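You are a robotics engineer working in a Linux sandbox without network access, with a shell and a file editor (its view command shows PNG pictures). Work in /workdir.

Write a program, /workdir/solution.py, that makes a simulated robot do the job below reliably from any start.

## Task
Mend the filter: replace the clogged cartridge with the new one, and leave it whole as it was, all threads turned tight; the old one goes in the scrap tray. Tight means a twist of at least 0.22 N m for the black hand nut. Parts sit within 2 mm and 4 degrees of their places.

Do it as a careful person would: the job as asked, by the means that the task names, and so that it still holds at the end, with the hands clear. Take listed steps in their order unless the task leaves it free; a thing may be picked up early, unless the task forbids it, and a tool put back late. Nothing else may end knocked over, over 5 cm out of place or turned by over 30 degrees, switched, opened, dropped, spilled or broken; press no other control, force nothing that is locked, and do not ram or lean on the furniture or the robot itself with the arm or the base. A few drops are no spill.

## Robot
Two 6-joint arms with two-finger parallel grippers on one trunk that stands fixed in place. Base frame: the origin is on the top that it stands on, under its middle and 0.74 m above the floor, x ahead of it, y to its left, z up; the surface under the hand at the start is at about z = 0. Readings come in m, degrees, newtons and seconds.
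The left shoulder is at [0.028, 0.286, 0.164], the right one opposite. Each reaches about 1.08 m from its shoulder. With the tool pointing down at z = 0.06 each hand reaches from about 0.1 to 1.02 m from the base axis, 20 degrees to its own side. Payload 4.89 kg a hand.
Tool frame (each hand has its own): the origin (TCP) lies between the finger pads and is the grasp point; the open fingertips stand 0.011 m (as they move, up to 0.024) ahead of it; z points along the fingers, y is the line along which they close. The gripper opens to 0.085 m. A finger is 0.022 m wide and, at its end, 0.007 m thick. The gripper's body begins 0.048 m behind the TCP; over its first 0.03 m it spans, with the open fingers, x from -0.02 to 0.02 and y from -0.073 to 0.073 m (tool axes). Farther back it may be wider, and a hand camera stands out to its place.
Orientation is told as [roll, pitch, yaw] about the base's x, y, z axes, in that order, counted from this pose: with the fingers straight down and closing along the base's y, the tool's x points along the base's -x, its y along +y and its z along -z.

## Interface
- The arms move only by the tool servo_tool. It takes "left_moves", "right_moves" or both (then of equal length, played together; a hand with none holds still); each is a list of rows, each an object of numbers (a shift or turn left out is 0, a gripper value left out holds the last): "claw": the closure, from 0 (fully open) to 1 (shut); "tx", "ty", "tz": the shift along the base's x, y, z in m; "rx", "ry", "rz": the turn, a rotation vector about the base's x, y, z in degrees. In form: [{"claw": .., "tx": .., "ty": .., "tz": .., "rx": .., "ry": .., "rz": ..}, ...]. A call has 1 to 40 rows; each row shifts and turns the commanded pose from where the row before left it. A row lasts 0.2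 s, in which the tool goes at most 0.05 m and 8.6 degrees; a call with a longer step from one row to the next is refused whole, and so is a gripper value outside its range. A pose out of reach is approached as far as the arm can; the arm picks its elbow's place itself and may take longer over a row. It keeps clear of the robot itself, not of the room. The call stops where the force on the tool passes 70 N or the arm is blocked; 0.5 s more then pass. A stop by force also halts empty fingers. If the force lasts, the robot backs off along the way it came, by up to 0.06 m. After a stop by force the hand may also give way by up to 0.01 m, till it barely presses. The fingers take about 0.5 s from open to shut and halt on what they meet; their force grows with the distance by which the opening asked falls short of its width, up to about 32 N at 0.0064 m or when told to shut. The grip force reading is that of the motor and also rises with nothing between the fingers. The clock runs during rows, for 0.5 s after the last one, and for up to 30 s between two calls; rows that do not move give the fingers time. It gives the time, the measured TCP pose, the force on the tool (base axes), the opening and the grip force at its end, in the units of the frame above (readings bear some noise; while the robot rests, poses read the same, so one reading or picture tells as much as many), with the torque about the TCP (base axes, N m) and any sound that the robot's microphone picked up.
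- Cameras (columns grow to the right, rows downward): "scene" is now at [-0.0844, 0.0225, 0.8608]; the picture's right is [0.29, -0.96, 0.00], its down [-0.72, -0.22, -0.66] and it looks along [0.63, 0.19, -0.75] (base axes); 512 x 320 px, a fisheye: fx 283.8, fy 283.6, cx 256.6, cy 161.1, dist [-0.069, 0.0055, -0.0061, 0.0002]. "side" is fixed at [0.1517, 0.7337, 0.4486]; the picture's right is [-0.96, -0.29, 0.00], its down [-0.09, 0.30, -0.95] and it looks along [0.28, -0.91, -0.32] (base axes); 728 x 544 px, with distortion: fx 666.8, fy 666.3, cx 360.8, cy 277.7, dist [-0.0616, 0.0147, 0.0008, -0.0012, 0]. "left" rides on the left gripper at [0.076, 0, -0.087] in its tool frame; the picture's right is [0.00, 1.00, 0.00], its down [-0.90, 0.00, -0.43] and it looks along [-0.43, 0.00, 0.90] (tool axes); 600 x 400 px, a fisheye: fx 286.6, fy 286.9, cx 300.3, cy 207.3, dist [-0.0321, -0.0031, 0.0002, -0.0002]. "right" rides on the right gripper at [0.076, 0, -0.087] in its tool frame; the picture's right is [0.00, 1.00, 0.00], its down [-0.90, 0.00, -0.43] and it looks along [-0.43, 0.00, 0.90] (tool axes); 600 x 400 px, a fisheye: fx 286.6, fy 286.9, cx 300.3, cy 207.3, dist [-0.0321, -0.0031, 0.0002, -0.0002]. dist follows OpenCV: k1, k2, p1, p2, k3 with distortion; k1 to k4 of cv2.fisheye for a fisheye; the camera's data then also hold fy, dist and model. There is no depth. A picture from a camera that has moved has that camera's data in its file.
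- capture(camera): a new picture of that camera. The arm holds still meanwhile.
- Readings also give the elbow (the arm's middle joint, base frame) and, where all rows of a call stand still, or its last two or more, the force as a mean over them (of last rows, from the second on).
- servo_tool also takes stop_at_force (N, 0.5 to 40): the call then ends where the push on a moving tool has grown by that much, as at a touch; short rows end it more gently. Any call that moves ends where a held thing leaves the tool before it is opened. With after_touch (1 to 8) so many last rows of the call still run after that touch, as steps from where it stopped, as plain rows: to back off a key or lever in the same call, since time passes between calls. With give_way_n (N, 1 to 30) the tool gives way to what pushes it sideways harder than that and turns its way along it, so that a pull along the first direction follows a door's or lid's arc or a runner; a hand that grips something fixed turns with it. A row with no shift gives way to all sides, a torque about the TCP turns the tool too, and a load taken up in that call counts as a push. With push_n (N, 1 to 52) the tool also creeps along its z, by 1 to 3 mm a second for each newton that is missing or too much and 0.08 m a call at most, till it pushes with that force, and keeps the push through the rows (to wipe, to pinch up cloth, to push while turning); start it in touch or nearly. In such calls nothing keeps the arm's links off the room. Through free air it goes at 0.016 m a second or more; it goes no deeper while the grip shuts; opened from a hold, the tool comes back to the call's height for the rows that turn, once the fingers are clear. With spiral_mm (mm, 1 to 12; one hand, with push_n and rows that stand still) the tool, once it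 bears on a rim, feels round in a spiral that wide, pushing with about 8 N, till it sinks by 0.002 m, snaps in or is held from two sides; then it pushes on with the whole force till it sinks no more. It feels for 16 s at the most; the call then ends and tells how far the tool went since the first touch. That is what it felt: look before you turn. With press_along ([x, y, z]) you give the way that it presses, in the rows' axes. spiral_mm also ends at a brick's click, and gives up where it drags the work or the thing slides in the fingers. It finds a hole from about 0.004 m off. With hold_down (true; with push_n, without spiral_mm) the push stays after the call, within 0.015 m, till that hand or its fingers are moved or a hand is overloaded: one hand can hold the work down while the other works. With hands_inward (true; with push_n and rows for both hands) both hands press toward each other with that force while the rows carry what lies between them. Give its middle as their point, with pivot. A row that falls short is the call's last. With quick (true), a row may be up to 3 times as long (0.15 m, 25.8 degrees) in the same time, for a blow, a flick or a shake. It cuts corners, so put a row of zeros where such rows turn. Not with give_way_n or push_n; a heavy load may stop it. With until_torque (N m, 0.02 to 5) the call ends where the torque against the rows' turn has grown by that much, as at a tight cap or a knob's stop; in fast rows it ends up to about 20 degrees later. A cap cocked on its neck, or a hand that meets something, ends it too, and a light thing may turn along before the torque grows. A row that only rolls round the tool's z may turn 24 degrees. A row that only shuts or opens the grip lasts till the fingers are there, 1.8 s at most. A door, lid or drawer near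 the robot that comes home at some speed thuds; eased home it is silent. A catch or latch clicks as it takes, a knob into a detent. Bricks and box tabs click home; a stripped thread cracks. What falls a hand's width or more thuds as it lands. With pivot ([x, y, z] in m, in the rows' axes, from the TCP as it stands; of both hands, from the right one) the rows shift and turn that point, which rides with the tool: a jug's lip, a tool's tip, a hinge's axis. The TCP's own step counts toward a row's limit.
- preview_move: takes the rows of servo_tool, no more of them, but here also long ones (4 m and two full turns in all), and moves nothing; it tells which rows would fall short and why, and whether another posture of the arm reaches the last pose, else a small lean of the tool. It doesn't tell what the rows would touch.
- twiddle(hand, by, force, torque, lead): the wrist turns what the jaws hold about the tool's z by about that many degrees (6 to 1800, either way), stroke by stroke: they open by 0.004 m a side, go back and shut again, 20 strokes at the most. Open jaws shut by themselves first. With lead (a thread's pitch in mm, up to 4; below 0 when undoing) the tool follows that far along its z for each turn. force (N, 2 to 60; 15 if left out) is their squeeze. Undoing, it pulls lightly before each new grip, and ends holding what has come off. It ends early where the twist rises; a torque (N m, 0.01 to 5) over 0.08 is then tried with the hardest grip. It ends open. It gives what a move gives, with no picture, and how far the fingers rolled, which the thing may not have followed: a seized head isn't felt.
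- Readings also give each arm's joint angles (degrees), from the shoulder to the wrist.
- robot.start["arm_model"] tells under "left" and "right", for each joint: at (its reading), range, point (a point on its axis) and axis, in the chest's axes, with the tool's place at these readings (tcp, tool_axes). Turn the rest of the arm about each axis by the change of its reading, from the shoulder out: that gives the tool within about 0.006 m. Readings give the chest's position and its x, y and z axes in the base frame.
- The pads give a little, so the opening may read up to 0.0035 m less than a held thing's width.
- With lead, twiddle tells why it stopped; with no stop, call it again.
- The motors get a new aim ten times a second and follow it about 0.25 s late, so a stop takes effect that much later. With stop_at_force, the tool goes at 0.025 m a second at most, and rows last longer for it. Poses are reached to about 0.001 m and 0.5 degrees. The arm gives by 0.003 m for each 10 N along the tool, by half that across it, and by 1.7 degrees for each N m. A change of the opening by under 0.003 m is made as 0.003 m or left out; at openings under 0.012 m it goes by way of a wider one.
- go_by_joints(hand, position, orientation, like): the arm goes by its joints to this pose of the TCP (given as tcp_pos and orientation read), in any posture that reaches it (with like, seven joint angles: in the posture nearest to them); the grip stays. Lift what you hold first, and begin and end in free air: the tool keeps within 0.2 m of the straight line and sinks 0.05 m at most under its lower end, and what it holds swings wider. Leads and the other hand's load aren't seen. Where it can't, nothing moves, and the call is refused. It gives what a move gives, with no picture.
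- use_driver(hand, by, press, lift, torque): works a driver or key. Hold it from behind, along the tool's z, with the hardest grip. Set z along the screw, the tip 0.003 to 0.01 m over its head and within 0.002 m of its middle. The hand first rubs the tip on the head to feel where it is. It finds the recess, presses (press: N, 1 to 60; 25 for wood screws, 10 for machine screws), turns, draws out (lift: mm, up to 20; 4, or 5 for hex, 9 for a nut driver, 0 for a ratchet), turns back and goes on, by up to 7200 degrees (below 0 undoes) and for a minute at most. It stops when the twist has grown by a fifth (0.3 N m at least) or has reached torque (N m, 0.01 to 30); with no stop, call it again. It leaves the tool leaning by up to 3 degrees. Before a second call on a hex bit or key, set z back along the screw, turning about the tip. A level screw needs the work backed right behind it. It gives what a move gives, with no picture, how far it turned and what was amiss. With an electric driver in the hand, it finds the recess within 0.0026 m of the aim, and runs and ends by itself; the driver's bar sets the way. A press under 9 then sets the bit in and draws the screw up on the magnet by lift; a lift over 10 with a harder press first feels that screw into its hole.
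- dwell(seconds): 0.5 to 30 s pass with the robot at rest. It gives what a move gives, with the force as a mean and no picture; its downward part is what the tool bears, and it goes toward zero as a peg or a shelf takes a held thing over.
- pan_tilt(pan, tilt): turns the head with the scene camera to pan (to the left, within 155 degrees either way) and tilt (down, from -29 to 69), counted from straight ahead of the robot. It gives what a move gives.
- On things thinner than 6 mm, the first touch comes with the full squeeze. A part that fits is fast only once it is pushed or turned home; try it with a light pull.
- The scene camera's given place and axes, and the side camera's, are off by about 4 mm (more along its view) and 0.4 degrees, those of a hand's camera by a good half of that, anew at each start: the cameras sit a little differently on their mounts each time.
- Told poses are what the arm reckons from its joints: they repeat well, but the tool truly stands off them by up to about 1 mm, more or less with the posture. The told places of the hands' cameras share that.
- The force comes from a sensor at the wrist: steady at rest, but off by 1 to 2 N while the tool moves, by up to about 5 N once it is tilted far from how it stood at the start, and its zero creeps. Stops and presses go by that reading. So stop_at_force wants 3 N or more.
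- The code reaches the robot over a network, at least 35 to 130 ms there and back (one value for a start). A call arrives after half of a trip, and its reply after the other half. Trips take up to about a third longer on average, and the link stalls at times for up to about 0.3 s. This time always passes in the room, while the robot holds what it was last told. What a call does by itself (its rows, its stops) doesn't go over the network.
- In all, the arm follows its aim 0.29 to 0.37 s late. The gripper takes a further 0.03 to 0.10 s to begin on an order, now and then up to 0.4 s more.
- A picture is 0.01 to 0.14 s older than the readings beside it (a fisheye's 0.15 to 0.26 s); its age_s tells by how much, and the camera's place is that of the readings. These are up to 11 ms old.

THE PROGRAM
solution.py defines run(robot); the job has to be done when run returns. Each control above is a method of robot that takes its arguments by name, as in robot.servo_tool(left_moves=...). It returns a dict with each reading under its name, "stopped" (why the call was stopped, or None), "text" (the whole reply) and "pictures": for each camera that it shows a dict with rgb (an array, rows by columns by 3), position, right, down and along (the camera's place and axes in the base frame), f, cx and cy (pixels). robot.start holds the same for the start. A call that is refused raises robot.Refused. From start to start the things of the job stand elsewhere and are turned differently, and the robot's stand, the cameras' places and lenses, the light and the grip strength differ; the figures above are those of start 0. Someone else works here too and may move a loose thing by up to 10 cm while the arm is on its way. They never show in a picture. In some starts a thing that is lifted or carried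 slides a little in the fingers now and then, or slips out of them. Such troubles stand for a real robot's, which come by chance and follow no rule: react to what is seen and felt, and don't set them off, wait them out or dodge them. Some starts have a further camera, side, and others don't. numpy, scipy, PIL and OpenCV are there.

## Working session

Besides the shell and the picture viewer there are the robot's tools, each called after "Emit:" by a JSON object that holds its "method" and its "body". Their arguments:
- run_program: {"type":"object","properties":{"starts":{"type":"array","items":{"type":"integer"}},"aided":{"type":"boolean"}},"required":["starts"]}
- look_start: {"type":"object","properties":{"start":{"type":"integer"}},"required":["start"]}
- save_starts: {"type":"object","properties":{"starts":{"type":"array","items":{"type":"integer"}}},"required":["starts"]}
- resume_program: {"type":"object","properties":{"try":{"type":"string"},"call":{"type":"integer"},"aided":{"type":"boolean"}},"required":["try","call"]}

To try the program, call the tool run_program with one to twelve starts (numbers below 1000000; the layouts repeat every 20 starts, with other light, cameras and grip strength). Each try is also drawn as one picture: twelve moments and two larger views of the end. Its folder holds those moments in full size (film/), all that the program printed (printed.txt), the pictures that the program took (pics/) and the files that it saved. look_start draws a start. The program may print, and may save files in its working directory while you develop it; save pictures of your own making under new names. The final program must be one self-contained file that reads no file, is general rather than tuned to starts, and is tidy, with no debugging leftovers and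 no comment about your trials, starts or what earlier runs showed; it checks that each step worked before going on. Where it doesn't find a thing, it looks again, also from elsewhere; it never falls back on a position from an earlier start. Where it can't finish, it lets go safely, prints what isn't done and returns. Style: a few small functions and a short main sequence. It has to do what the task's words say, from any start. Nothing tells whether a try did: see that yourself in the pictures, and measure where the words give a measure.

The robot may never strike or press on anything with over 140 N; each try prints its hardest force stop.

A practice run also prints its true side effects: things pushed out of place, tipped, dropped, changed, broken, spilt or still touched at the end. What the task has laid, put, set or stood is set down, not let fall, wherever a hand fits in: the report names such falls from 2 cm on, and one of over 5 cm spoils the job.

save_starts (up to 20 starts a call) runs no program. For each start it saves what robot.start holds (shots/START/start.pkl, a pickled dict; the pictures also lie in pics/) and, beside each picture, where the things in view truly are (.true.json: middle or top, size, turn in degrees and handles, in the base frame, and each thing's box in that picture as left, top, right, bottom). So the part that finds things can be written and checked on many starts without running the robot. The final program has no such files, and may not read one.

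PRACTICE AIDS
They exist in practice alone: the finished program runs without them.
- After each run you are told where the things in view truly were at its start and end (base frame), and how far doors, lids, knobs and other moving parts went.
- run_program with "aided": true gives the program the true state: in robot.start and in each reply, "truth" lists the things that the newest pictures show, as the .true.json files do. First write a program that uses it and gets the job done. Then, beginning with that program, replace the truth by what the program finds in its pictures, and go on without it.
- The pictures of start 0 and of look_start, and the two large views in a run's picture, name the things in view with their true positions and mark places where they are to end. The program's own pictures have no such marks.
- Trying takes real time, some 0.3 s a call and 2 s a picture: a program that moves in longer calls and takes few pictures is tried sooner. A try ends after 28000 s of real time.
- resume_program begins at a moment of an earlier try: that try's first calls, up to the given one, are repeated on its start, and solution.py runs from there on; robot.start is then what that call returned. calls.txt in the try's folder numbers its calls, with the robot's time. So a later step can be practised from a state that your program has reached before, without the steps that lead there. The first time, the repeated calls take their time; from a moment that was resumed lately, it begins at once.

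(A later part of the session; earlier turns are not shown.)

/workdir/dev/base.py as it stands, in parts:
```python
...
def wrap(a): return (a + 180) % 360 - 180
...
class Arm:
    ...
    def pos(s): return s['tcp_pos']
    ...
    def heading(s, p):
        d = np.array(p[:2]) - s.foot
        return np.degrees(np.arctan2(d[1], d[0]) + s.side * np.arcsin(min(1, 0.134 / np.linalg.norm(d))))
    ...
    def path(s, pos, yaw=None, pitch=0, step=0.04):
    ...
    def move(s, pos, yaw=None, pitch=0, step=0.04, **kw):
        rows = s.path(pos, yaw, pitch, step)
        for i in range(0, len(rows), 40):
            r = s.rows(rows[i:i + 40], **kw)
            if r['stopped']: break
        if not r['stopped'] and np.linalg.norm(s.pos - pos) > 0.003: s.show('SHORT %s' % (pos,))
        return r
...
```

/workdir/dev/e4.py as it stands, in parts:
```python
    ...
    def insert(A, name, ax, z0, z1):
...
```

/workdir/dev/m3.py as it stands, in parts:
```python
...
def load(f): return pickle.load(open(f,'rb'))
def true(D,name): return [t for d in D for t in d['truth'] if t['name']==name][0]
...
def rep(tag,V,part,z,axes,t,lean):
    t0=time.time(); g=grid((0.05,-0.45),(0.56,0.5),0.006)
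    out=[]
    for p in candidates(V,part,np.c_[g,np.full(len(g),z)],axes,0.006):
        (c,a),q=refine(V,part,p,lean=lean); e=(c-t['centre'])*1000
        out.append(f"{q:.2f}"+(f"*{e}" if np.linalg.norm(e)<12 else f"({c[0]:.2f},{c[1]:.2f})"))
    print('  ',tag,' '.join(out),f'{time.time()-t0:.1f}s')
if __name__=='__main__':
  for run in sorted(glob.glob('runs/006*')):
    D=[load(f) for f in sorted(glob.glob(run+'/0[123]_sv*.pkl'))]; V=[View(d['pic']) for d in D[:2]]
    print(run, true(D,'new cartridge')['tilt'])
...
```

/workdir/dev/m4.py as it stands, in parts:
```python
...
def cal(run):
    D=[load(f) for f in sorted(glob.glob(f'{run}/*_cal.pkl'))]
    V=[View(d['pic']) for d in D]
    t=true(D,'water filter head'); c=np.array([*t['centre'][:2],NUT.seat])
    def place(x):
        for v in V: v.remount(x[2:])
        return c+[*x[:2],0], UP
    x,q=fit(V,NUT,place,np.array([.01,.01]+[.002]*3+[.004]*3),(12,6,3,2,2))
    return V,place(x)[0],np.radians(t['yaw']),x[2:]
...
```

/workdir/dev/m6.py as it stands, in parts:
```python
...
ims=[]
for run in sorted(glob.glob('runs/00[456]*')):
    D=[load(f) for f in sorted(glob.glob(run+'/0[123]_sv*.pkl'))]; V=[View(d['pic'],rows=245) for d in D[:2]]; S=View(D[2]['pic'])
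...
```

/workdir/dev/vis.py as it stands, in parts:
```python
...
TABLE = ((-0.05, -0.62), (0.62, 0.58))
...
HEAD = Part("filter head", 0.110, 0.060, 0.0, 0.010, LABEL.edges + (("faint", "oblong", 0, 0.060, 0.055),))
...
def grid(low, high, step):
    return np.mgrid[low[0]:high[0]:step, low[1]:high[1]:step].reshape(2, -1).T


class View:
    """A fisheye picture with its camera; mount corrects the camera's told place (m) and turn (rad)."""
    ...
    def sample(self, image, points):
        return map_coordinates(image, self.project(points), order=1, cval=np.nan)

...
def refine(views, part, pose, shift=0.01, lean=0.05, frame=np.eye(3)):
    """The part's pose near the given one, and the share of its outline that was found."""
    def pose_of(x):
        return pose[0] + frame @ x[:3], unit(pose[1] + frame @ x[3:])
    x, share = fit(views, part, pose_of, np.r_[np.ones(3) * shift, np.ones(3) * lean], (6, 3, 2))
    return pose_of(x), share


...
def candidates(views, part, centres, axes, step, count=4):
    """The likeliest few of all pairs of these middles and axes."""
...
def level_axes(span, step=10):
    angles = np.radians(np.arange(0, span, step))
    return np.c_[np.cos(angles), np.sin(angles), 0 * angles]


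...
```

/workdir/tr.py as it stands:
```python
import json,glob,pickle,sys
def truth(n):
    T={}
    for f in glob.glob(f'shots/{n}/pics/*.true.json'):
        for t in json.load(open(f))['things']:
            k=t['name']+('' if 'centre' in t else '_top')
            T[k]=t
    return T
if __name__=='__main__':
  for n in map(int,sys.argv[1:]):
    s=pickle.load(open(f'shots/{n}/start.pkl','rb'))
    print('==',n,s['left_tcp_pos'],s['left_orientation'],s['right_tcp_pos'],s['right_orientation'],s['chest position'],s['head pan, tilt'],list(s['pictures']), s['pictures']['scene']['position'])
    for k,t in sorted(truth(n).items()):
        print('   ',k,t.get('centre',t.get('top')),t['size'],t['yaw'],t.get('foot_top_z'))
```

View /workdir/pics/m.png

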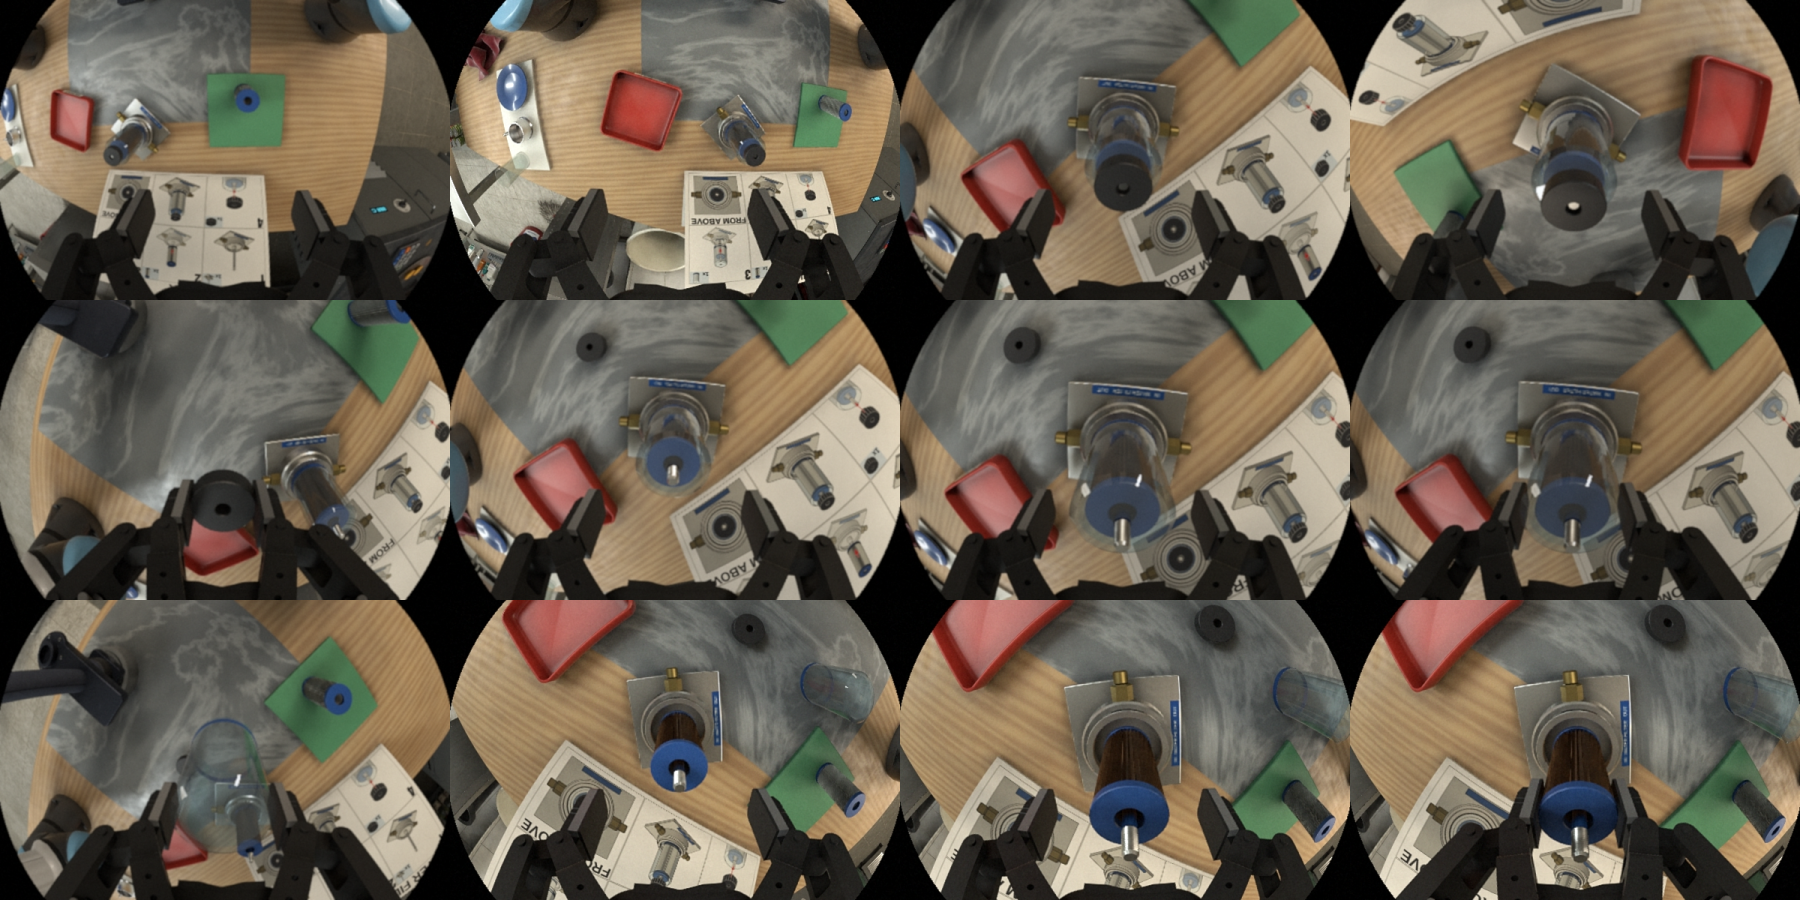

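View /workdir/pics/m2.png

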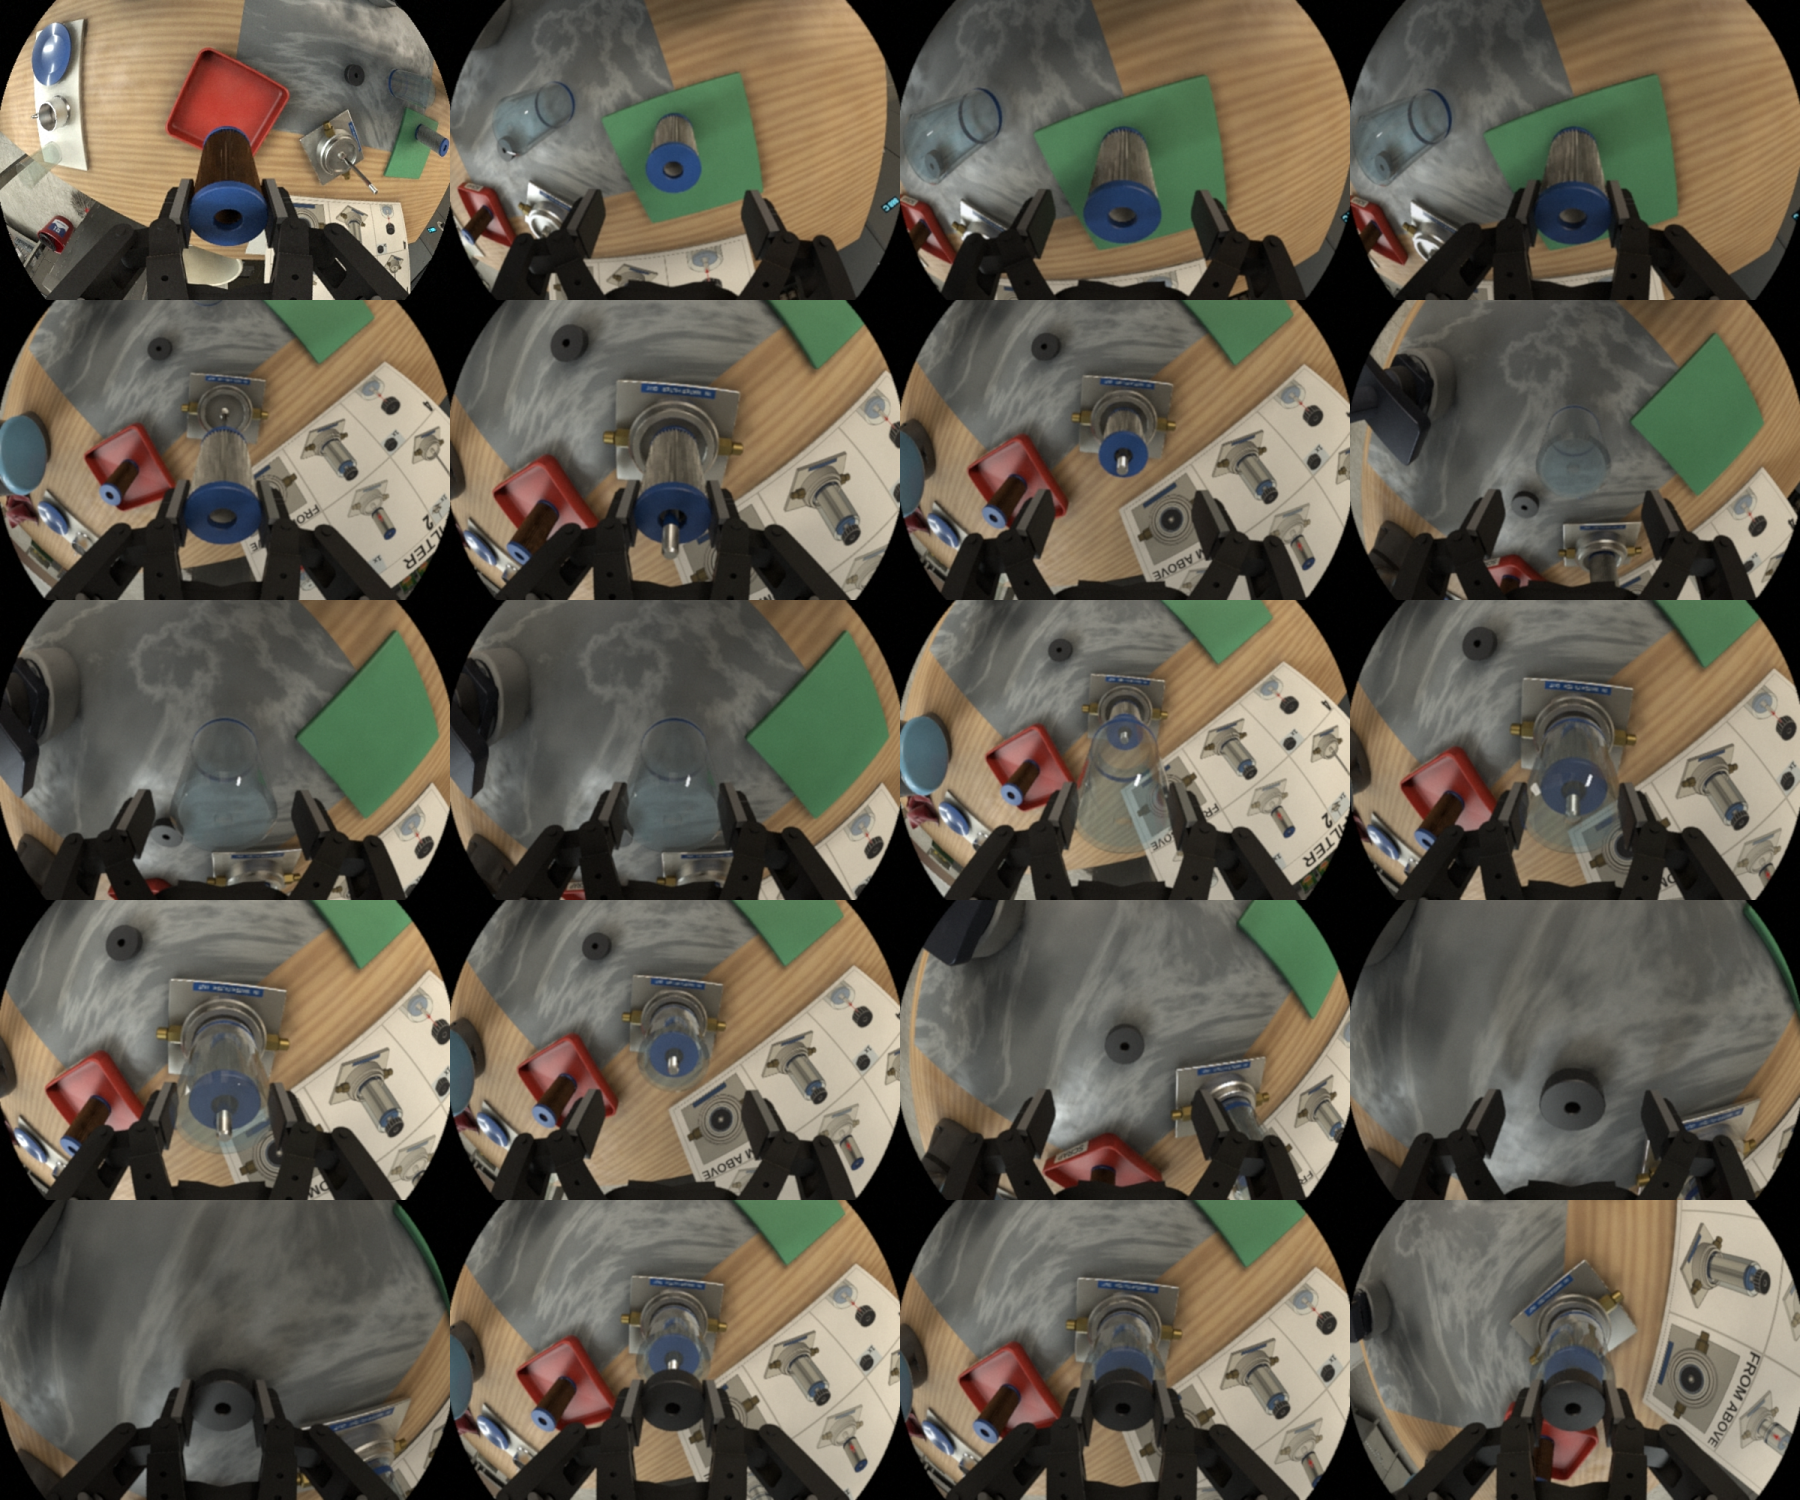

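```bash
cd /workdir && cat > dev/e6.py <<'EOF'
def run(robot):
    st = dict(robot.start)
    R, L = Arm(robot, 'right', st), Arm(robot, 'left', st)
    log = open('log.txt', 'w')
    for A in (L, R):
        A.move([*A.pos[:2], 0.42]); A.move([0.6, 0.25 * A.side, 0.42], 0)
    def prev(A, pos, yaw, pitch):
        save = dict(st)
        rows = []
        for p in ([*pos[:2], 0.22], pos):
            r = A.path(p, yaw, pitch)
            k = int(np.ceil(len(r) / 18))
            for i in range(0, len(r), k):
                g = r[i:i + k]
                q = Rot.identity()
                for x in g: q = Rot.from_rotvec([x['rx'], x['ry'], x['rz']], degrees=True) * q
                rows.append(dict(zip(('tx', 'ty', 'tz', 'rx', 'ry', 'rz'), map(float, [sum(x[t] for x in g) for t in ('tx', 'ty', 'tz')] + list(q.as_rotvec(degrees=True))))))
            h = A.heading(p); y = h + wrap(yaw - h)
            st[A.name + '_tcp_pos'] = p; st[A.name + '_orientation'] = [0, pitch, yaw]; st[A.name + '_joint angles'] = [0] * 6 + [y * A.side]
        st.update(save)
        r = robot.preview_move(**{A.name + '_moves': rows})
        return r
    first = True
    for A in (L, R):
        A.move([0.3, 0, 0.38], 0)
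        for p in ((0.141, 0.197), (0.205, 0.255), (0.248, 0.099), (0.25, 0.33), (0.3, 0.31), (0.12, 0.0)):
            for yaw, pitch in [(A.heading(p), 0), (A.heading(p) + 90, 0), (A.heading(p) - 90, 0)] + [(y, 45) for y in range(-180, 180, 45)]:
                r = prev(A, [*p, 0.028], yaw, pitch)
                if first: print({k: v for k, v in r.items() if k != 'truth'}); first = False
                print(A.name, p, round(yaw), pitch, 'rel', round(wrap(yaw - A.heading(p))), r['text'].replace('\n', ' | ')[:330], file=log, flush=True)
        A.move([0.6, 0.25 * A.side, 0.42], 0)
EOF
cat dev/base.py dev/e6.py > solution.py; cat runs/005_start1/pics/$(ls runs/005_start1/pics | grep json | sed -n 8p); ls runs/005_start1/pics | head -20; python3 - <<'EOF'
from tr import truth
for n in range(20):
    T=truth(n)
    g=lambda k:[v for kk,v in T.items() if kk.startswith(k)]
    f=lambda k:(lambda t:(t.get('centre',t.get('top'))[:2],t['yaw']))(g(k)[0]) if g(k) else None
    print(n,'head',f('water filter head'),'new',f('new cart'),'tray',f('scrap'),'board',f('small green'),'leaf',f('water filter leaf'))
EOF
```

```text
{"position": [0.2996, 0.0151, 0.3671], "right": [0.6786, 0.7345, -0.0001], "down": [0.6636, -0.613, 0.4289], "along": [0.315, -0.291, -0.9033], "f": 286.6, "cx": 300.3, "cy": 207.3, "fy": 286.9, "dist": [-0.0321, -0.0031, 0.0002, -0.0002], "model": "fisheye", "age_s": 0.19}000_left.json
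000_left.png
000_right.json
000_right.png
000_scene.json
000_scene.png
000_side.json
000_side.png
007_left.json
007_left.png
008_right.json
008_right.png
009_scene.json
009_scene.png
014_left.json
014_left.png
016_left.json
016_left.png
018_left.json
018_left.png
0 head ([0.34, -0.03], -120.0) new ([0.286, 0.186], -109.0) tray ([0.304, -0.216], -91.0) board ([0.297, 0.189], -97.0) leaf ([0.565, 0.012], -92.0)
1 head ([0.356, -0.036], -138.0) new ([0.271, 0.211], -55.0) tray ([0.312, -0.25], -110.0) board ([0.313, 0.219], -89.0) leaf ([0.568, 0.058], -91.0)
2 head ([0.236, -0.066], -61.0) new ([0.373, 0.081], 47.0) tray ([0.371, -0.302], -63.0) board ([0.34, 0.16], -90.0) leaf ([0.614, 0.093], -94.0)
3 head ([0.264, 0.037], -87.0) new ([0.32, 0.246], -22.0) tray ([0.323, -0.19], -84.0) board ([0.289, 0.258], -103.0) leaf ([0.552, 0.1], -93.0)
4 head ([0.208, -0.032], -111.0) new ([0.215, 0.195], 139.0) tray ([0.286, -0.22], -103.0) board None leaf ([0.551, 0.04], -85.0)
5 head ([0.332, 0.096], -83.0) new ([0.141, 0.197], -12.0) tray ([0.345, -0.083], -95.0) board ([0.34, 0.31], -90.0) leaf ([0.608, 0.137], -92.0)
6 head ([0.312, 0.042], -126.0) new ([0.314, 0.24], -52.0) tray ([0.351, -0.179], -88.0) board ([0.349, 0.256], -77.0) leaf ([0.596, 0.123], -82.0)
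7 head ([0.404, 0.003], -107.0) new ([0.39, 0.173], 77.0) tray ([0.338, -0.225], -74.0) board ([0.346, 0.213], -97.0) leaf ([0.619, 0.046], -88.0)
8 head ([0.411, 0.025], -123.0) new ([0.248, 0.099], -4.0) tray ([0.37, -0.205], -107.0) board ([0.337, 0.252], -96.0) leaf ([0.618, 0.138], -92.0)
9 head ([0.244, 0.007], -104.0) new ([0.329, 0.186], -146.0) tray ([0.312, -0.2], -100.0) board ([0.292, 0.229], -88.0) leaf ([0.558, 0.093], -85.0)
10 head ([0.395, 0.056], -62.0) new ([0.205, 0.255], -91.0) tray ([0.349, -0.196], -102.0) board ([0.365, 0.266], -90.0) leaf ([0.6, 0.156], -88.0)
11 head ([0.352, 0.073], -73.0) new ([0.289, 0.292], 24.0) tray ([0.327, -0.144], -112.0) board None leaf ([0.544, 0.189], -89.0)
12 head ([0.35, -0.048], -111.0) new ([0.241, 0.215], -167.0) tray ([0.317, -0.247], -82.0) board ([0.319, 0.228], -104.0) leaf ([0.553, 0.056], -86.0)
13 head ([0.19, 0.033], -96.0) new ([0.371, 0.191], 32.0) tray ([0.333, -0.181], -103.0) board None leaf ([0.559, 0.087], -86.0)
14 head ([0.339, -0.053], -67.0) new ([0.284, 0.135], -38.0) tray ([0.338, -0.28], -76.0) board ([0.354, 0.156], -89.0) leaf ([0.606, -0.032], -91.0)
15 head ([0.238, 0.026], -106.0) new ([0.275, 0.244], -152.0) tray ([0.349, -0.176], -110.0) board ([0.328, 0.253], -67.0) leaf ([0.599, 0.094], -89.0)
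16 head ([0.334, 0.105], -59.0) new ([0.329, 0.267], 68.0) tray ([0.333, -0.152], -102.0) board None leaf ([0.555, 0.097], -93.0)
17 head ([0.287, 0.049], -64.0) new ([0.386, 0.204], -155.0) tray ([0.343, -0.174], -62.0) board ([0.335, 0.243], -96.0) leaf ([0.616, 0.132], -93.0)
18 head ([0.144, -0.033], -58.0) new ([0.344, 0.158], -109.0) tray ([0.333, -0.239], -88.0) board ([0.301, 0.191], -106.0) leaf ([0.545, 0.046], -90.0)
19 head ([0.239, 0.051], -109.0) new ([0.397, 0.263], -119.0) tray ([0.369, -0.19], -83.0) board ([0.385, 0.274], -92.0) leaf ([0.61, 0.182], -90.0)
```

Emit:
{"method": "run_program", "body": {"starts": [25], "aided": true}}

```text
start 25: the program ran to its end; ended at 28 s after 140 calls; force stops 0; side effects: none; picture: runs/007_start25/film.png
truly, at the start (base frame, m): water filter head middle [0.332, 0.096, 0.076], turned -83.0 degrees; new cartridge middle [0.141, 0.197, 0.021], turned -12.0 degrees; clear filter bell middle [0.332, 0.096, 0.083], turned -83.0 degrees; black hand nut middle [0.332, 0.096, 0.144], turned -83.0 degrees; clogged cartridge middle [0.332, 0.096, 0.079], turned -83.0 degrees; scrap tray top [0.345, -0.083, 0.003], turned -95.0 degrees; water filter leaflet middle [0.608, 0.137, 0.133], turned -92.0 degrees; small green board middle [0.34, 0.31, 0.005], turned -90.0 degrees; scrap tray middle [0.345, -0.083, 0.015], turned -95.0 degrees
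truly, at the end (base frame, m): water filter head middle [0.332, 0.096, 0.076], turned -83.0 degrees; new cartridge middle [0.141, 0.197, 0.021], turned -12.0 degrees; clear filter bell middle [0.332, 0.096, 0.083], turned -83.0 degrees; black hand nut middle [0.332, 0.096, 0.144], turned -83.0 degrees; clogged cartridge middle [0.332, 0.096, 0.079], turned -83.0 degrees; scrap tray top [0.345, -0.083, 0.003], turned -95.0 degrees; water filter leaflet middle [0.608, 0.137, 0.133], turned -92.0 degrees
{'stopped': None, 'text': "left hand would fall short: row 13 (row 13: the arm would meet the robot's body; short by 0.012 m and 0.0 degrees; no clear posture reaches the last pose from here; it does with the tool turned by [-2.0, 15.0, 0.0] degrees about the base axes)", 'left hand would fall short': "row 13 (row 13: the arm would meet the robot's body; short by 0.012 m and 0.0 degrees; no clear posture reaches the last pose from here; it does with the tool turned by [-2.0, 15.0, 0.0] degrees about the base axes)", 'pictures': {}}
```

View /workdir/start0/pics/000_scene.png

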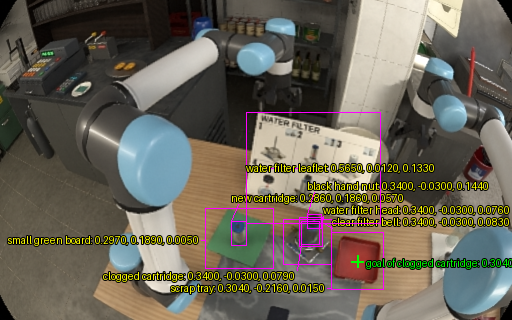

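```bash
cd /workdir && grep -v "fall short" runs/007_start25/log.txt | head -3; grep -c "fall short" runs/007_start25/log.txt; grep "fall short" runs/007_start25/log.txt | sed 's/hand would fall short//' | cut -c1-170; python3 - <<'EOF'
from tr import truth
for n in (4,11,13,16):
    print(n,{k:v.get('centre',v.get('top')) for k,v in truth(n).items() if 'new' in k or 'board' in k})
EOF
```

```text
left (0.141, 0.197) -135 45 rel -99 every row is in reach
left (0.141, 0.197) -90 45 rel -54 every row is in reach
left (0.141, 0.197) -45 45 rel -9 every row is in reach
66
left (0.141, 0.197) -36 0 rel 0 left : row 13 (row 13: the arm would meet the robot's body; short by 0.012 m and 0.0 degrees; no clear posture reaches the last pose from 
left (0.141, 0.197) 54 0 rel 90 left : row 13 (row 13: the arm would meet the robot's body; short by 0.012 m and 0.0 degrees; no clear posture reaches the last pose from 
left (0.141, 0.197) -126 0 rel -90 left : row 21 (row 21: the arm would meet the robot's body; short by 0.014 m and 0.0 degrees; no clear posture reaches the last pose fr
left (0.141, 0.197) -180 45 rel -144 left : row 15, 16, 17 (row 15: the arm would meet the robot's body; short by 0.023 m and 0.0 degrees; another posture of the arm reac
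left (0.141, 0.197) 45 45 rel 81 left : row 8, 9, 10, 11, 12, 13 (row 8: the arm would meet the robot's body; short by 0.012 m and 3.0 degrees; no clear posture reaches t
left (0.141, 0.197) 90 45 rel 126 left : row 13, 14, 15, 16, 17, 18 (row 13: the arm can't take that pose from this posture; short by 0.023 m and 8.0 degrees; no clear po
left (0.141, 0.197) 135 45 rel 171 left : row 15, 16, 17, 18, 20, 21, 22, 23 (row 15: the arm can't take that pose from this posture; short by 0.003 m and 1.0 degrees; no
left (0.205, 0.255) -11 0 rel 0 left : row 12, 13 (row 12: the arm would meet the robot's body; short by 0.031 m and 0.0 degrees; no clear posture reaches the last pose f
left (0.205, 0.255) 79 0 rel 90 left : row 15 (row 15: the arm would meet the robot's body; short by 0.029 m and 0.0 degrees; no clear posture reaches the last pose from 
left (0.205, 0.255) -101 0 rel -90 left : row 18 (row 18: the arm would meet the robot's body; short by 0.03 m and 0.0 degrees; no clear posture reaches the last pose fro
left (0.205, 0.255) -180 45 rel -169 left : row 13, 14, 15, 16, 17 (row 13: the arm would meet the robot's body; short by 0.026 m and 0.0 degrees; no clear posture reache
left (0.205, 0.255) 45 45 rel 56 left : row 8, 9, 10, 11, 12, 13 (row 8: the arm would meet the robot's body; short by 0.006 m and 1.0 degrees; another posture of the arm
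left (0.205, 0.255) 90 45 rel 101 left : row 12, 13, 14, 15, 16, 17, 18 (row 12: the arm would meet the robot's body; short by 0.012 m and 4.0 degrees; no clear posture r
left (0.205, 0.255) 135 45 rel 146 left : row 15, 16, 17, 18, 20, 21, 22, 23 (row 15: the arm can't take that pose from this posture; short by 0.008 m and 3.0 degrees; no
left (0.248, 0.099) 90 45 rel 129 left : row 16, 17, 18 (row 16: the arm would meet the robot's body; short by 0.011 m and 0.0 degrees; another posture of the arm reaches
left (0.248, 0.099) 135 45 rel 174 left : row 19, 20, 21, 22, 23 (row 19: the arm would meet the robot's body; short by 0.004 m and 0.0 degrees; another posture of the ar
left (0.25, 0.33) 14 0 rel 0 left : row 13, 14, 15 (row 13: the arm would meet the robot's body; short by 0.017 m and 0.0 degrees; no clear posture reaches the last pose 
left (0.25, 0.33) 104 0 rel 90 left : row 17, 18, 19 (row 17: the arm would meet the robot's body; short by 0.034 m and 0.0 degrees; no clear posture reaches the last pos
left (0.25, 0.33) -76 0 rel -90 left : row 13, 14, 15 (row 13: the arm would meet the robot's body; short by 0.032 m and 0.0 degrees; no clear posture reaches the last po
left (0.25, 0.33) -180 45 rel 166 left : row 9, 10, 11, 12, 13, 14, 15, 16, 17 (row 9: the arm would meet the robot's body; short by 0.005 m and 2.0 degrees; no clear pos
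left (0.25, 0.33) -135 45 rel -149 left : row 21, 22, 23 (row 21: the arm would meet the robot's body; short by 0.038 m and 0.0 degrees; another posture of the arm reache
left (0.25, 0.33) 90 45 rel 76 left : row 12, 13, 14, 15, 16, 17, 18 (row 12: the arm would meet the robot's body; short by 0.018 m and 5.0 degrees; no clear posture reac
left (0.25, 0.33) 135 45 rel 121 left : row 14, 15, 16, 17, 18, 20, 21, 22, 23 (row 14: the arm would meet the robot's body; short by 0.005 m and 2.0 degrees; no clear po
left (0.3, 0.31) -180 45 rel 174 left : row 11, 12, 13, 14, 15, 16, 17 (row 11: the arm can't take that pose from this posture; short by 0.016 m and 8.0 degrees; no clear
left (0.3, 0.31) -135 45 rel -141 left : row 22, 23 (row 22: the arm would meet the robot's body; short by 0.03 m and 0.0 degrees; no clear posture reaches the last pose 
left (0.3, 0.31) 90 45 rel 84 left : row 14, 15, 16, 17, 18 (row 14: the arm would meet the robot's body; short by 0.01 m and 0.0 degrees; another posture of the arm reac
left (0.3, 0.31) 135 45 rel 129 left : row 16, 17, 18, 21, 22, 23 (row 16: the arm would meet the robot's body; short by 0.019 m and 8.0 degrees; no clear posture reaches
left (0.12, 0.0) -180 45 rel -117 left : row 11, 12, 13, 14, 15, 16, 17 (row 11: the arm would meet the robot's body; short by 0.003 m and 2.0 degrees; no clear posture r
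left (0.12, 0.0) -135 45 rel -72 left : row 20, 21, 22, 23 (row 20: the arm would meet the robot's body; short by 0.018 m and 0.0 degrees; no clear posture reaches the la
left (0.12, 0.0) -90 45 rel -27 left : row 17, 18 (row 17: the arm would meet the other arm; short by 0.01 m and 0.0 degrees; no clear posture reaches the last pose from 
left (0.12, 0.0) 90 45 rel 153 left : row 16, 17, 18 (row 16: the arm would meet the robot's body; short by 0.014 m and 0.0 degrees; no clear posture reaches the last pos
left (0.12, 0.0) 135 45 rel -162 left : row 20 (row 20: the arm would meet the robot's body; short by 0.026 m and 0.0 degrees; no clear posture reaches the last pose from
right (0.141, 0.197) 70 0 rel 0 right : row 8, 9 (row 8: the arm would meet the other arm; short by 0.033 m and 8.0 degrees; no clear posture reaches the last pose from h
right (0.141, 0.197) 160 0 rel 90 right : row 9, 10, 11, 12, 13, 14, 15, 16 (row 9: the arm would meet the other arm; short by 0.025 m and 14.0 degrees; no clear posture 
right (0.141, 0.197) -20 0 rel -90 right : row 7, 8 (row 7: the arm would meet the other arm; short by 0.03 m and 2.0 degrees; no clear posture reaches the last pose from
right (0.141, 0.197) -180 45 rel 110 right : row 7, 8, 9, 10, 11, 12, 13, 14, 15, 16, 17 (row 7: the arm would meet the other arm; short by 0.026 m and 16.0 degrees; no c
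right (0.141, 0.197) -135 45 rel 155 right : row 7, 8, 9, 10, 11, 12, 13, 14, 15, 16, 17, 18, 19, 20 (row 7: the arm would meet the other arm; short by 0.01 m and 7.0 deg
right (0.141, 0.197) -90 45 rel -160 right : row 13 (row 13: the arm would meet the other arm; short by 0.007 m and 2.0 degrees; another posture of the arm reaches the la
right (0.141, 0.197) 0 45 rel -70 right : row 8 (row 8: the arm would meet the other arm; short by 0.005 m and 1.0 degrees; another posture of the arm reaches the last po
right (0.141, 0.197) 45 45 rel -25 right : row 8, 9, 10, 11, 12, 13 (row 8: the arm would meet the other arm; short by 0.022 m and 5.0 degrees; another posture of the arm
right (0.141, 0.197) 90 45 rel 20 right : row 10, 11, 12, 13 (row 10: the arm would meet the other arm; short by 0.017 m and 6.0 degrees; no clear posture reaches the las
right (0.141, 0.197) 135 45 rel 65 right : row 11, 12, 13, 14, 15, 16, 17, 18 (row 11: the arm would meet the other arm; short by 0.007 m and 3.0 degrees; no clear postur
right (0.205, 0.255) 67 0 rel 0 right : row 8, 9 (row 8: the arm would meet the other arm; short by 0.018 m and 4.0 degrees; another posture of the arm reaches the last p
right (0.205, 0.255) 157 0 rel 90 right : row 9, 10, 11, 12 (row 9: the arm would meet the other arm; short by 0.021 m and 10.0 degrees; another posture of the arm reache
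right (0.205, 0.255) -23 0 rel -90 right : row 7, 8 (row 7: the arm would meet the other arm; short by 0.014 m and 1.0 degrees; no clear posture reaches the last pose fro
right (0.205, 0.255) -180 45 rel 113 right : row 7, 8, 9, 10, 11, 12, 13, 14, 15, 16, 17 (row 7: the arm would meet the other arm; short by 0.014 m and 8.0 degrees; no cl
right (0.205, 0.255) -135 45 rel 158 right : row 8, 9, 10, 11, 12, 13, 14, 15, 16, 17, 18, 19, 20 (row 8: the arm would meet the other arm; short by 0.024 m and 18.0 degr
right (0.205, 0.255) 90 45 rel 23 right : row 11, 12, 13 (row 11: the arm would meet the other arm; short by 0.024 m and 8.0 degrees; no clear posture reaches the last po
right (0.205, 0.255) 135 45 rel 68 right : row 12, 13, 14, 15, 16, 17, 18 (row 12: the arm would meet the other arm; short by 0.015 m and 7.0 degrees; no clear posture re
right (0.248, 0.099) -180 45 rel 124 right : row 8, 9, 10, 11, 12, 13, 14, 15, 16 (row 8: the arm would meet the other arm; short by 0.003 m and 3.0 degrees; another post
right (0.248, 0.099) 135 45 rel 79 right : row 16, 17, 18 (row 16: the arm would meet the other arm; short by 0.011 m and 8.0 degrees; no clear posture reaches the last p
right (0.25, 0.33) -180 45 rel 114 right : row 7, 8, 9, 10, 11, 12, 13, 14, 15, 16, 17 (row 7: the arm would meet the other arm; short by 0.016 m and 8.0 degrees; no clea
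right (0.25, 0.33) -135 45 rel 159 right : row 8, 9, 10, 11, 12, 13, 14, 15, 16, 17, 18, 19, 20 (row 8: the arm would meet the other arm; short by 0.022 m and 14.0 degree
right (0.25, 0.33) 45 45 rel -21 right : row 9, 10 (row 9: the arm is stretched; short by 0.035 m and 6.0 degrees; no clear posture reaches the last pose from here; it do
right (0.25, 0.33) 90 45 rel 24 right : row 10, 11, 12, 13 (row 10: joint 3 at its end (1 is at the shoulder); short by 0.007 m and 2.0 degrees; no clear posture reaches 
right (0.25, 0.33) 135 45 rel 69 right : row 12, 13, 14, 15, 16, 17, 18 (row 12: the arm would meet the other arm; short by 0.014 m and 5.0 degrees; no clear posture reac
right (0.3, 0.31) -180 45 rel 118 right : row 8, 9, 10, 11, 12, 13, 14, 15, 16, 17 (row 8: the arm would meet the other arm; short by 0.024 m and 13.0 degrees; no clear p
right (0.3, 0.31) -135 45 rel 163 right : row 9, 10, 11, 12, 13, 14, 15, 16, 17, 18, 19, 20 (row 9: the arm would meet the other arm; short by 0.025 m and 17.0 degrees; a
right (0.3, 0.31) 45 45 rel -17 right : row 7, 8, 9 (row 7: the arm would meet the other arm; short by 0.004 m and 1.0 degrees; no clear posture reaches the last pose fro
right (0.3, 0.31) 90 45 rel 28 right : row 10, 11, 12, 13 (row 10: joint 3 at its end (1 is at the shoulder); short by 0.004 m and 1.0 degrees; no clear posture reaches t
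right (0.3, 0.31) 135 45 rel 73 right : row 14, 15, 16, 17, 18 (row 14: the arm would meet the other arm; short by 0.017 m and 7.0 degrees; no clear posture reaches the l
right (0.12, 0.0) -180 45 rel 117 right : row 11, 12, 13, 14, 15, 16, 17 (row 11: the arm would meet the robot's body; short by 0.003 m and 2.0 degrees; no clear posture 
right (0.12, 0.0) -135 45 rel 162 right : row 20 (row 20: the arm would meet the robot's body; short by 0.025 m and 0.0 degrees; no clear posture reaches the last pose fr
right (0.12, 0.0) -90 45 rel -153 right : row 16, 17, 18 (row 16: the arm would meet the robot's body; short by 0.012 m and 0.0 degrees; no clear posture reaches the last
right (0.12, 0.0) 90 45 rel 27 right : row 17, 18 (row 17: the arm would meet the other arm; short by 0.008 m and 0.0 degrees; no clear posture reaches the last pose from
right (0.12, 0.0) 135 45 rel 72 right : row 20, 21, 22, 23 (row 20: the arm would meet the robot's body; short by 0.013 m and 0.0 degrees; no clear posture reaches the la
4 {'new cartridge': [0.215, 0.195, 0.057]}
11 {'new cartridge': [0.289, 0.292, 0.057]}
13 {'new cartridge': [0.371, 0.191, 0.057]}
16 {'new cartridge': [0.329, 0.267, 0.057]}
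```

```bash
cd /workdir && cat > dev/m7.py <<'EOF'
from m3 import *
import dataclasses
sys.path.insert(0,'.')
from tr import truth
H2=dataclasses.replace(HEAD)
for run in sorted(glob.glob('runs/00[456]*')):
    D=[load(f) for f in sorted(glob.glob(run+'/0[123]_sv*.pkl'))]; V=[View(d['pic'],rows=245) for d in D[:2]]
    t=true(D,'water filter head'); t0=time.time()
    g=grid(*TABLE,0.006); out=[]
    for p in candidates(V,HEAD,np.c_[g,np.full(len(g),.01)],level_axes(360),0.006):
        (c,a),q=refine(V,HEAD,p,shift=(.01,.01,0),lean=(.1,.1,0)); e=(c-t['centre'])[:2]*1000
        out.append(f"{q:.2f}"+(f"*{e}" if np.linalg.norm(e)<15 else f"({e[0]:.0f},{e[1]:.0f})"))
    print(run[5:],' '.join(out),f'{time.time()-t0:.1f}s')
    d=load(sorted(glob.glob(run+'/*_cal.pkl'))[0]); v=View(d['pic']); a=np.radians(t['yaw']); ax=np.array([np.sin(a),-np.cos(a),0]); c=np.r_[t['centre'][:2],.01]
    print('    close true/mirror',[round(refine([v],HEAD,p,shift=(.01,.01,0),lean=(.1,.1,0))[1],2) for p in ((c,ax),(c+.0968*ax,-ax))],end=' ')
    for v in V:
        rgb=cv2.GaussianBlur(v.picture['rgb'].astype(np.float32),(0,0),.7)[:245]+10
        v.tint['red']=v.tint['red']**2*v.tint['blue']*(v.tint['red']>1)
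    tr=np.array(true(D,'scrap tray').get('centre',true(D,'scrap tray').get('top')))
    P=np.c_[grid(tr[:2]-.05,tr[:2]+.05,.004),np.full(len(grid(tr[:2]-.05,tr[:2]+.05,.004)),.003)]
    print('tray',[np.nanpercentile(v.sample(v.tint['red'],P),(2,50)).round(2).tolist() for v in V],'wood',np.percentile(V[0].tint['red'][190:210,440:500],(50,99)).round(2).tolist())
EOF
cd /workdir && PYTHONPATH=dev python3 dev/m7.py
```

```text
Traceback (most recent call last):
  File "/workdir/dev/m7.py", line 1, in <module>
    from m3 import *
  File "/workdir/dev/m3.py", line 2, in <module>
    from vis import *
  File "/workdir/dev/vis.py", line 5, in <module>
    import cv2
ModuleNotFoundError: No module named 'cv2'
```

```bash
cd /workdir && python3 dev/m7.py
```

```text
004_start18 0.77*[-1.  -1.1] 0.50(273,-61) 0.63(371,-60) 0.68(-82,-53) 4.5s
    close true/mirror [np.float64(0.85), np.float64(0.67)] tray [[1.46, 1.54], [1.95, 2.15]] wood [0.93, 0.97]
005_start1 0.86*[-0.9  0.9] 0.67(-63,75) 0.50(82,-39) 0.61(179,-38) 4.5s
    close true/mirror [np.float64(0.8), np.float64(0.58)] tray [[1.43, 1.53], [1.91, 2.17]] wood [0.92, 0.97]
005_start2 0.71*[-2.1 -0.4] 0.57(-87,-48) 0.42(12,-36) 0.43(12,-26) 4.2s
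    close true/mirror [np.float64(0.82), np.float64(0.69)] tray [[1.41, 1.46], [1.85, 2.04]] wood [0.92, 0.99]
005_start7 0.88*[-3.8 -1.9] 0.66(-96,28) 0.48(-101,-548) 0.45*[ 7.  13.1] 4.4s
    close true/mirror [np.float64(0.82), np.float64(0.66)] tray [[1.53, 1.62], [2.07, 2.21]] wood [0.92, 0.96]
006_start25 0.78*[-0.5 -3.3] 0.50(-97,-13) 0.53(-51,-618) 0.42(4,17) 4.9s
    close true/mirror [np.float64(0.82), np.float64(0.66)] tray [[1.73, 1.95], [2.08, 2.24]] wood [0.93, 0.96]
006_start28 0.89*[-4.1 -1.4] 0.68(-83,53) 0.53(6,15) 0.41(-92,44) 4.8s
    close true/mirror [np.float64(0.87), np.float64(0.66)] tray [[1.55, 1.78], [2.08, 2.26]] wood [0.92, 0.95]
006_start30 0.82*[ 0.2 -0.6] 0.68(-85,-47) 0.43(-82,-549) 0.61(-115,-620) 5.3s
    close true/mirror [np.float64(0.86), np.float64(0.68)] tray [[1.44, 1.57], [2.02, 2.2]] wood [0.91, 0.93]
006_start33 0.82*[1.2 1.4] 0.66(-96,12) 0.62(351,-78) 0.47(253,-94) 4.7s
    close true/mirror [np.float64(0.83), np.float64(0.66)] tray [[1.44, 1.59], [2.04, 2.22]] wood [0.92, 0.95]
006_start36 0.83*[-0.2 -0.2] 0.69(-83,-49) 0.53(88,-138) 0.69(186,-140) 5.0s
    close true/mirror [np.float64(0.82), np.float64(0.7)] tray [[1.51, 1.69], [2.05, 2.22]] wood [0.93, 0.94]
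006_start44 0.76*[-0.1 -1. ] 0.66(-91,34) 0.51(226,-82) 0.71(323,-70) 4.5s
    close true/mirror [np.float64(0.73), np.float64(0.63)] tray [[1.37, 1.45], [1.89, 2.11]] wood [0.91, 0.97]
006_start58 0.68*[ 1.1 -0.8] 0.58(-80,-52) 0.60(370,-70) 0.51(272,-57) 4.4s
    close true/mirror [np.float64(0.78), np.float64(0.68)] tray [[1.62, 1.74], [2.02, 2.2]] wood [0.94, 1.0]
006_start70 0.66*[-6.5  1.4] 0.55(-91,-46) 0.52(-63,-535) 0.56(-122,-610) 4.9s
    close true/mirror [np.float64(0.89), np.float64(0.69)] tray [[1.43, 1.57], [2.03, 2.22]] wood [0.92, 0.95]
```

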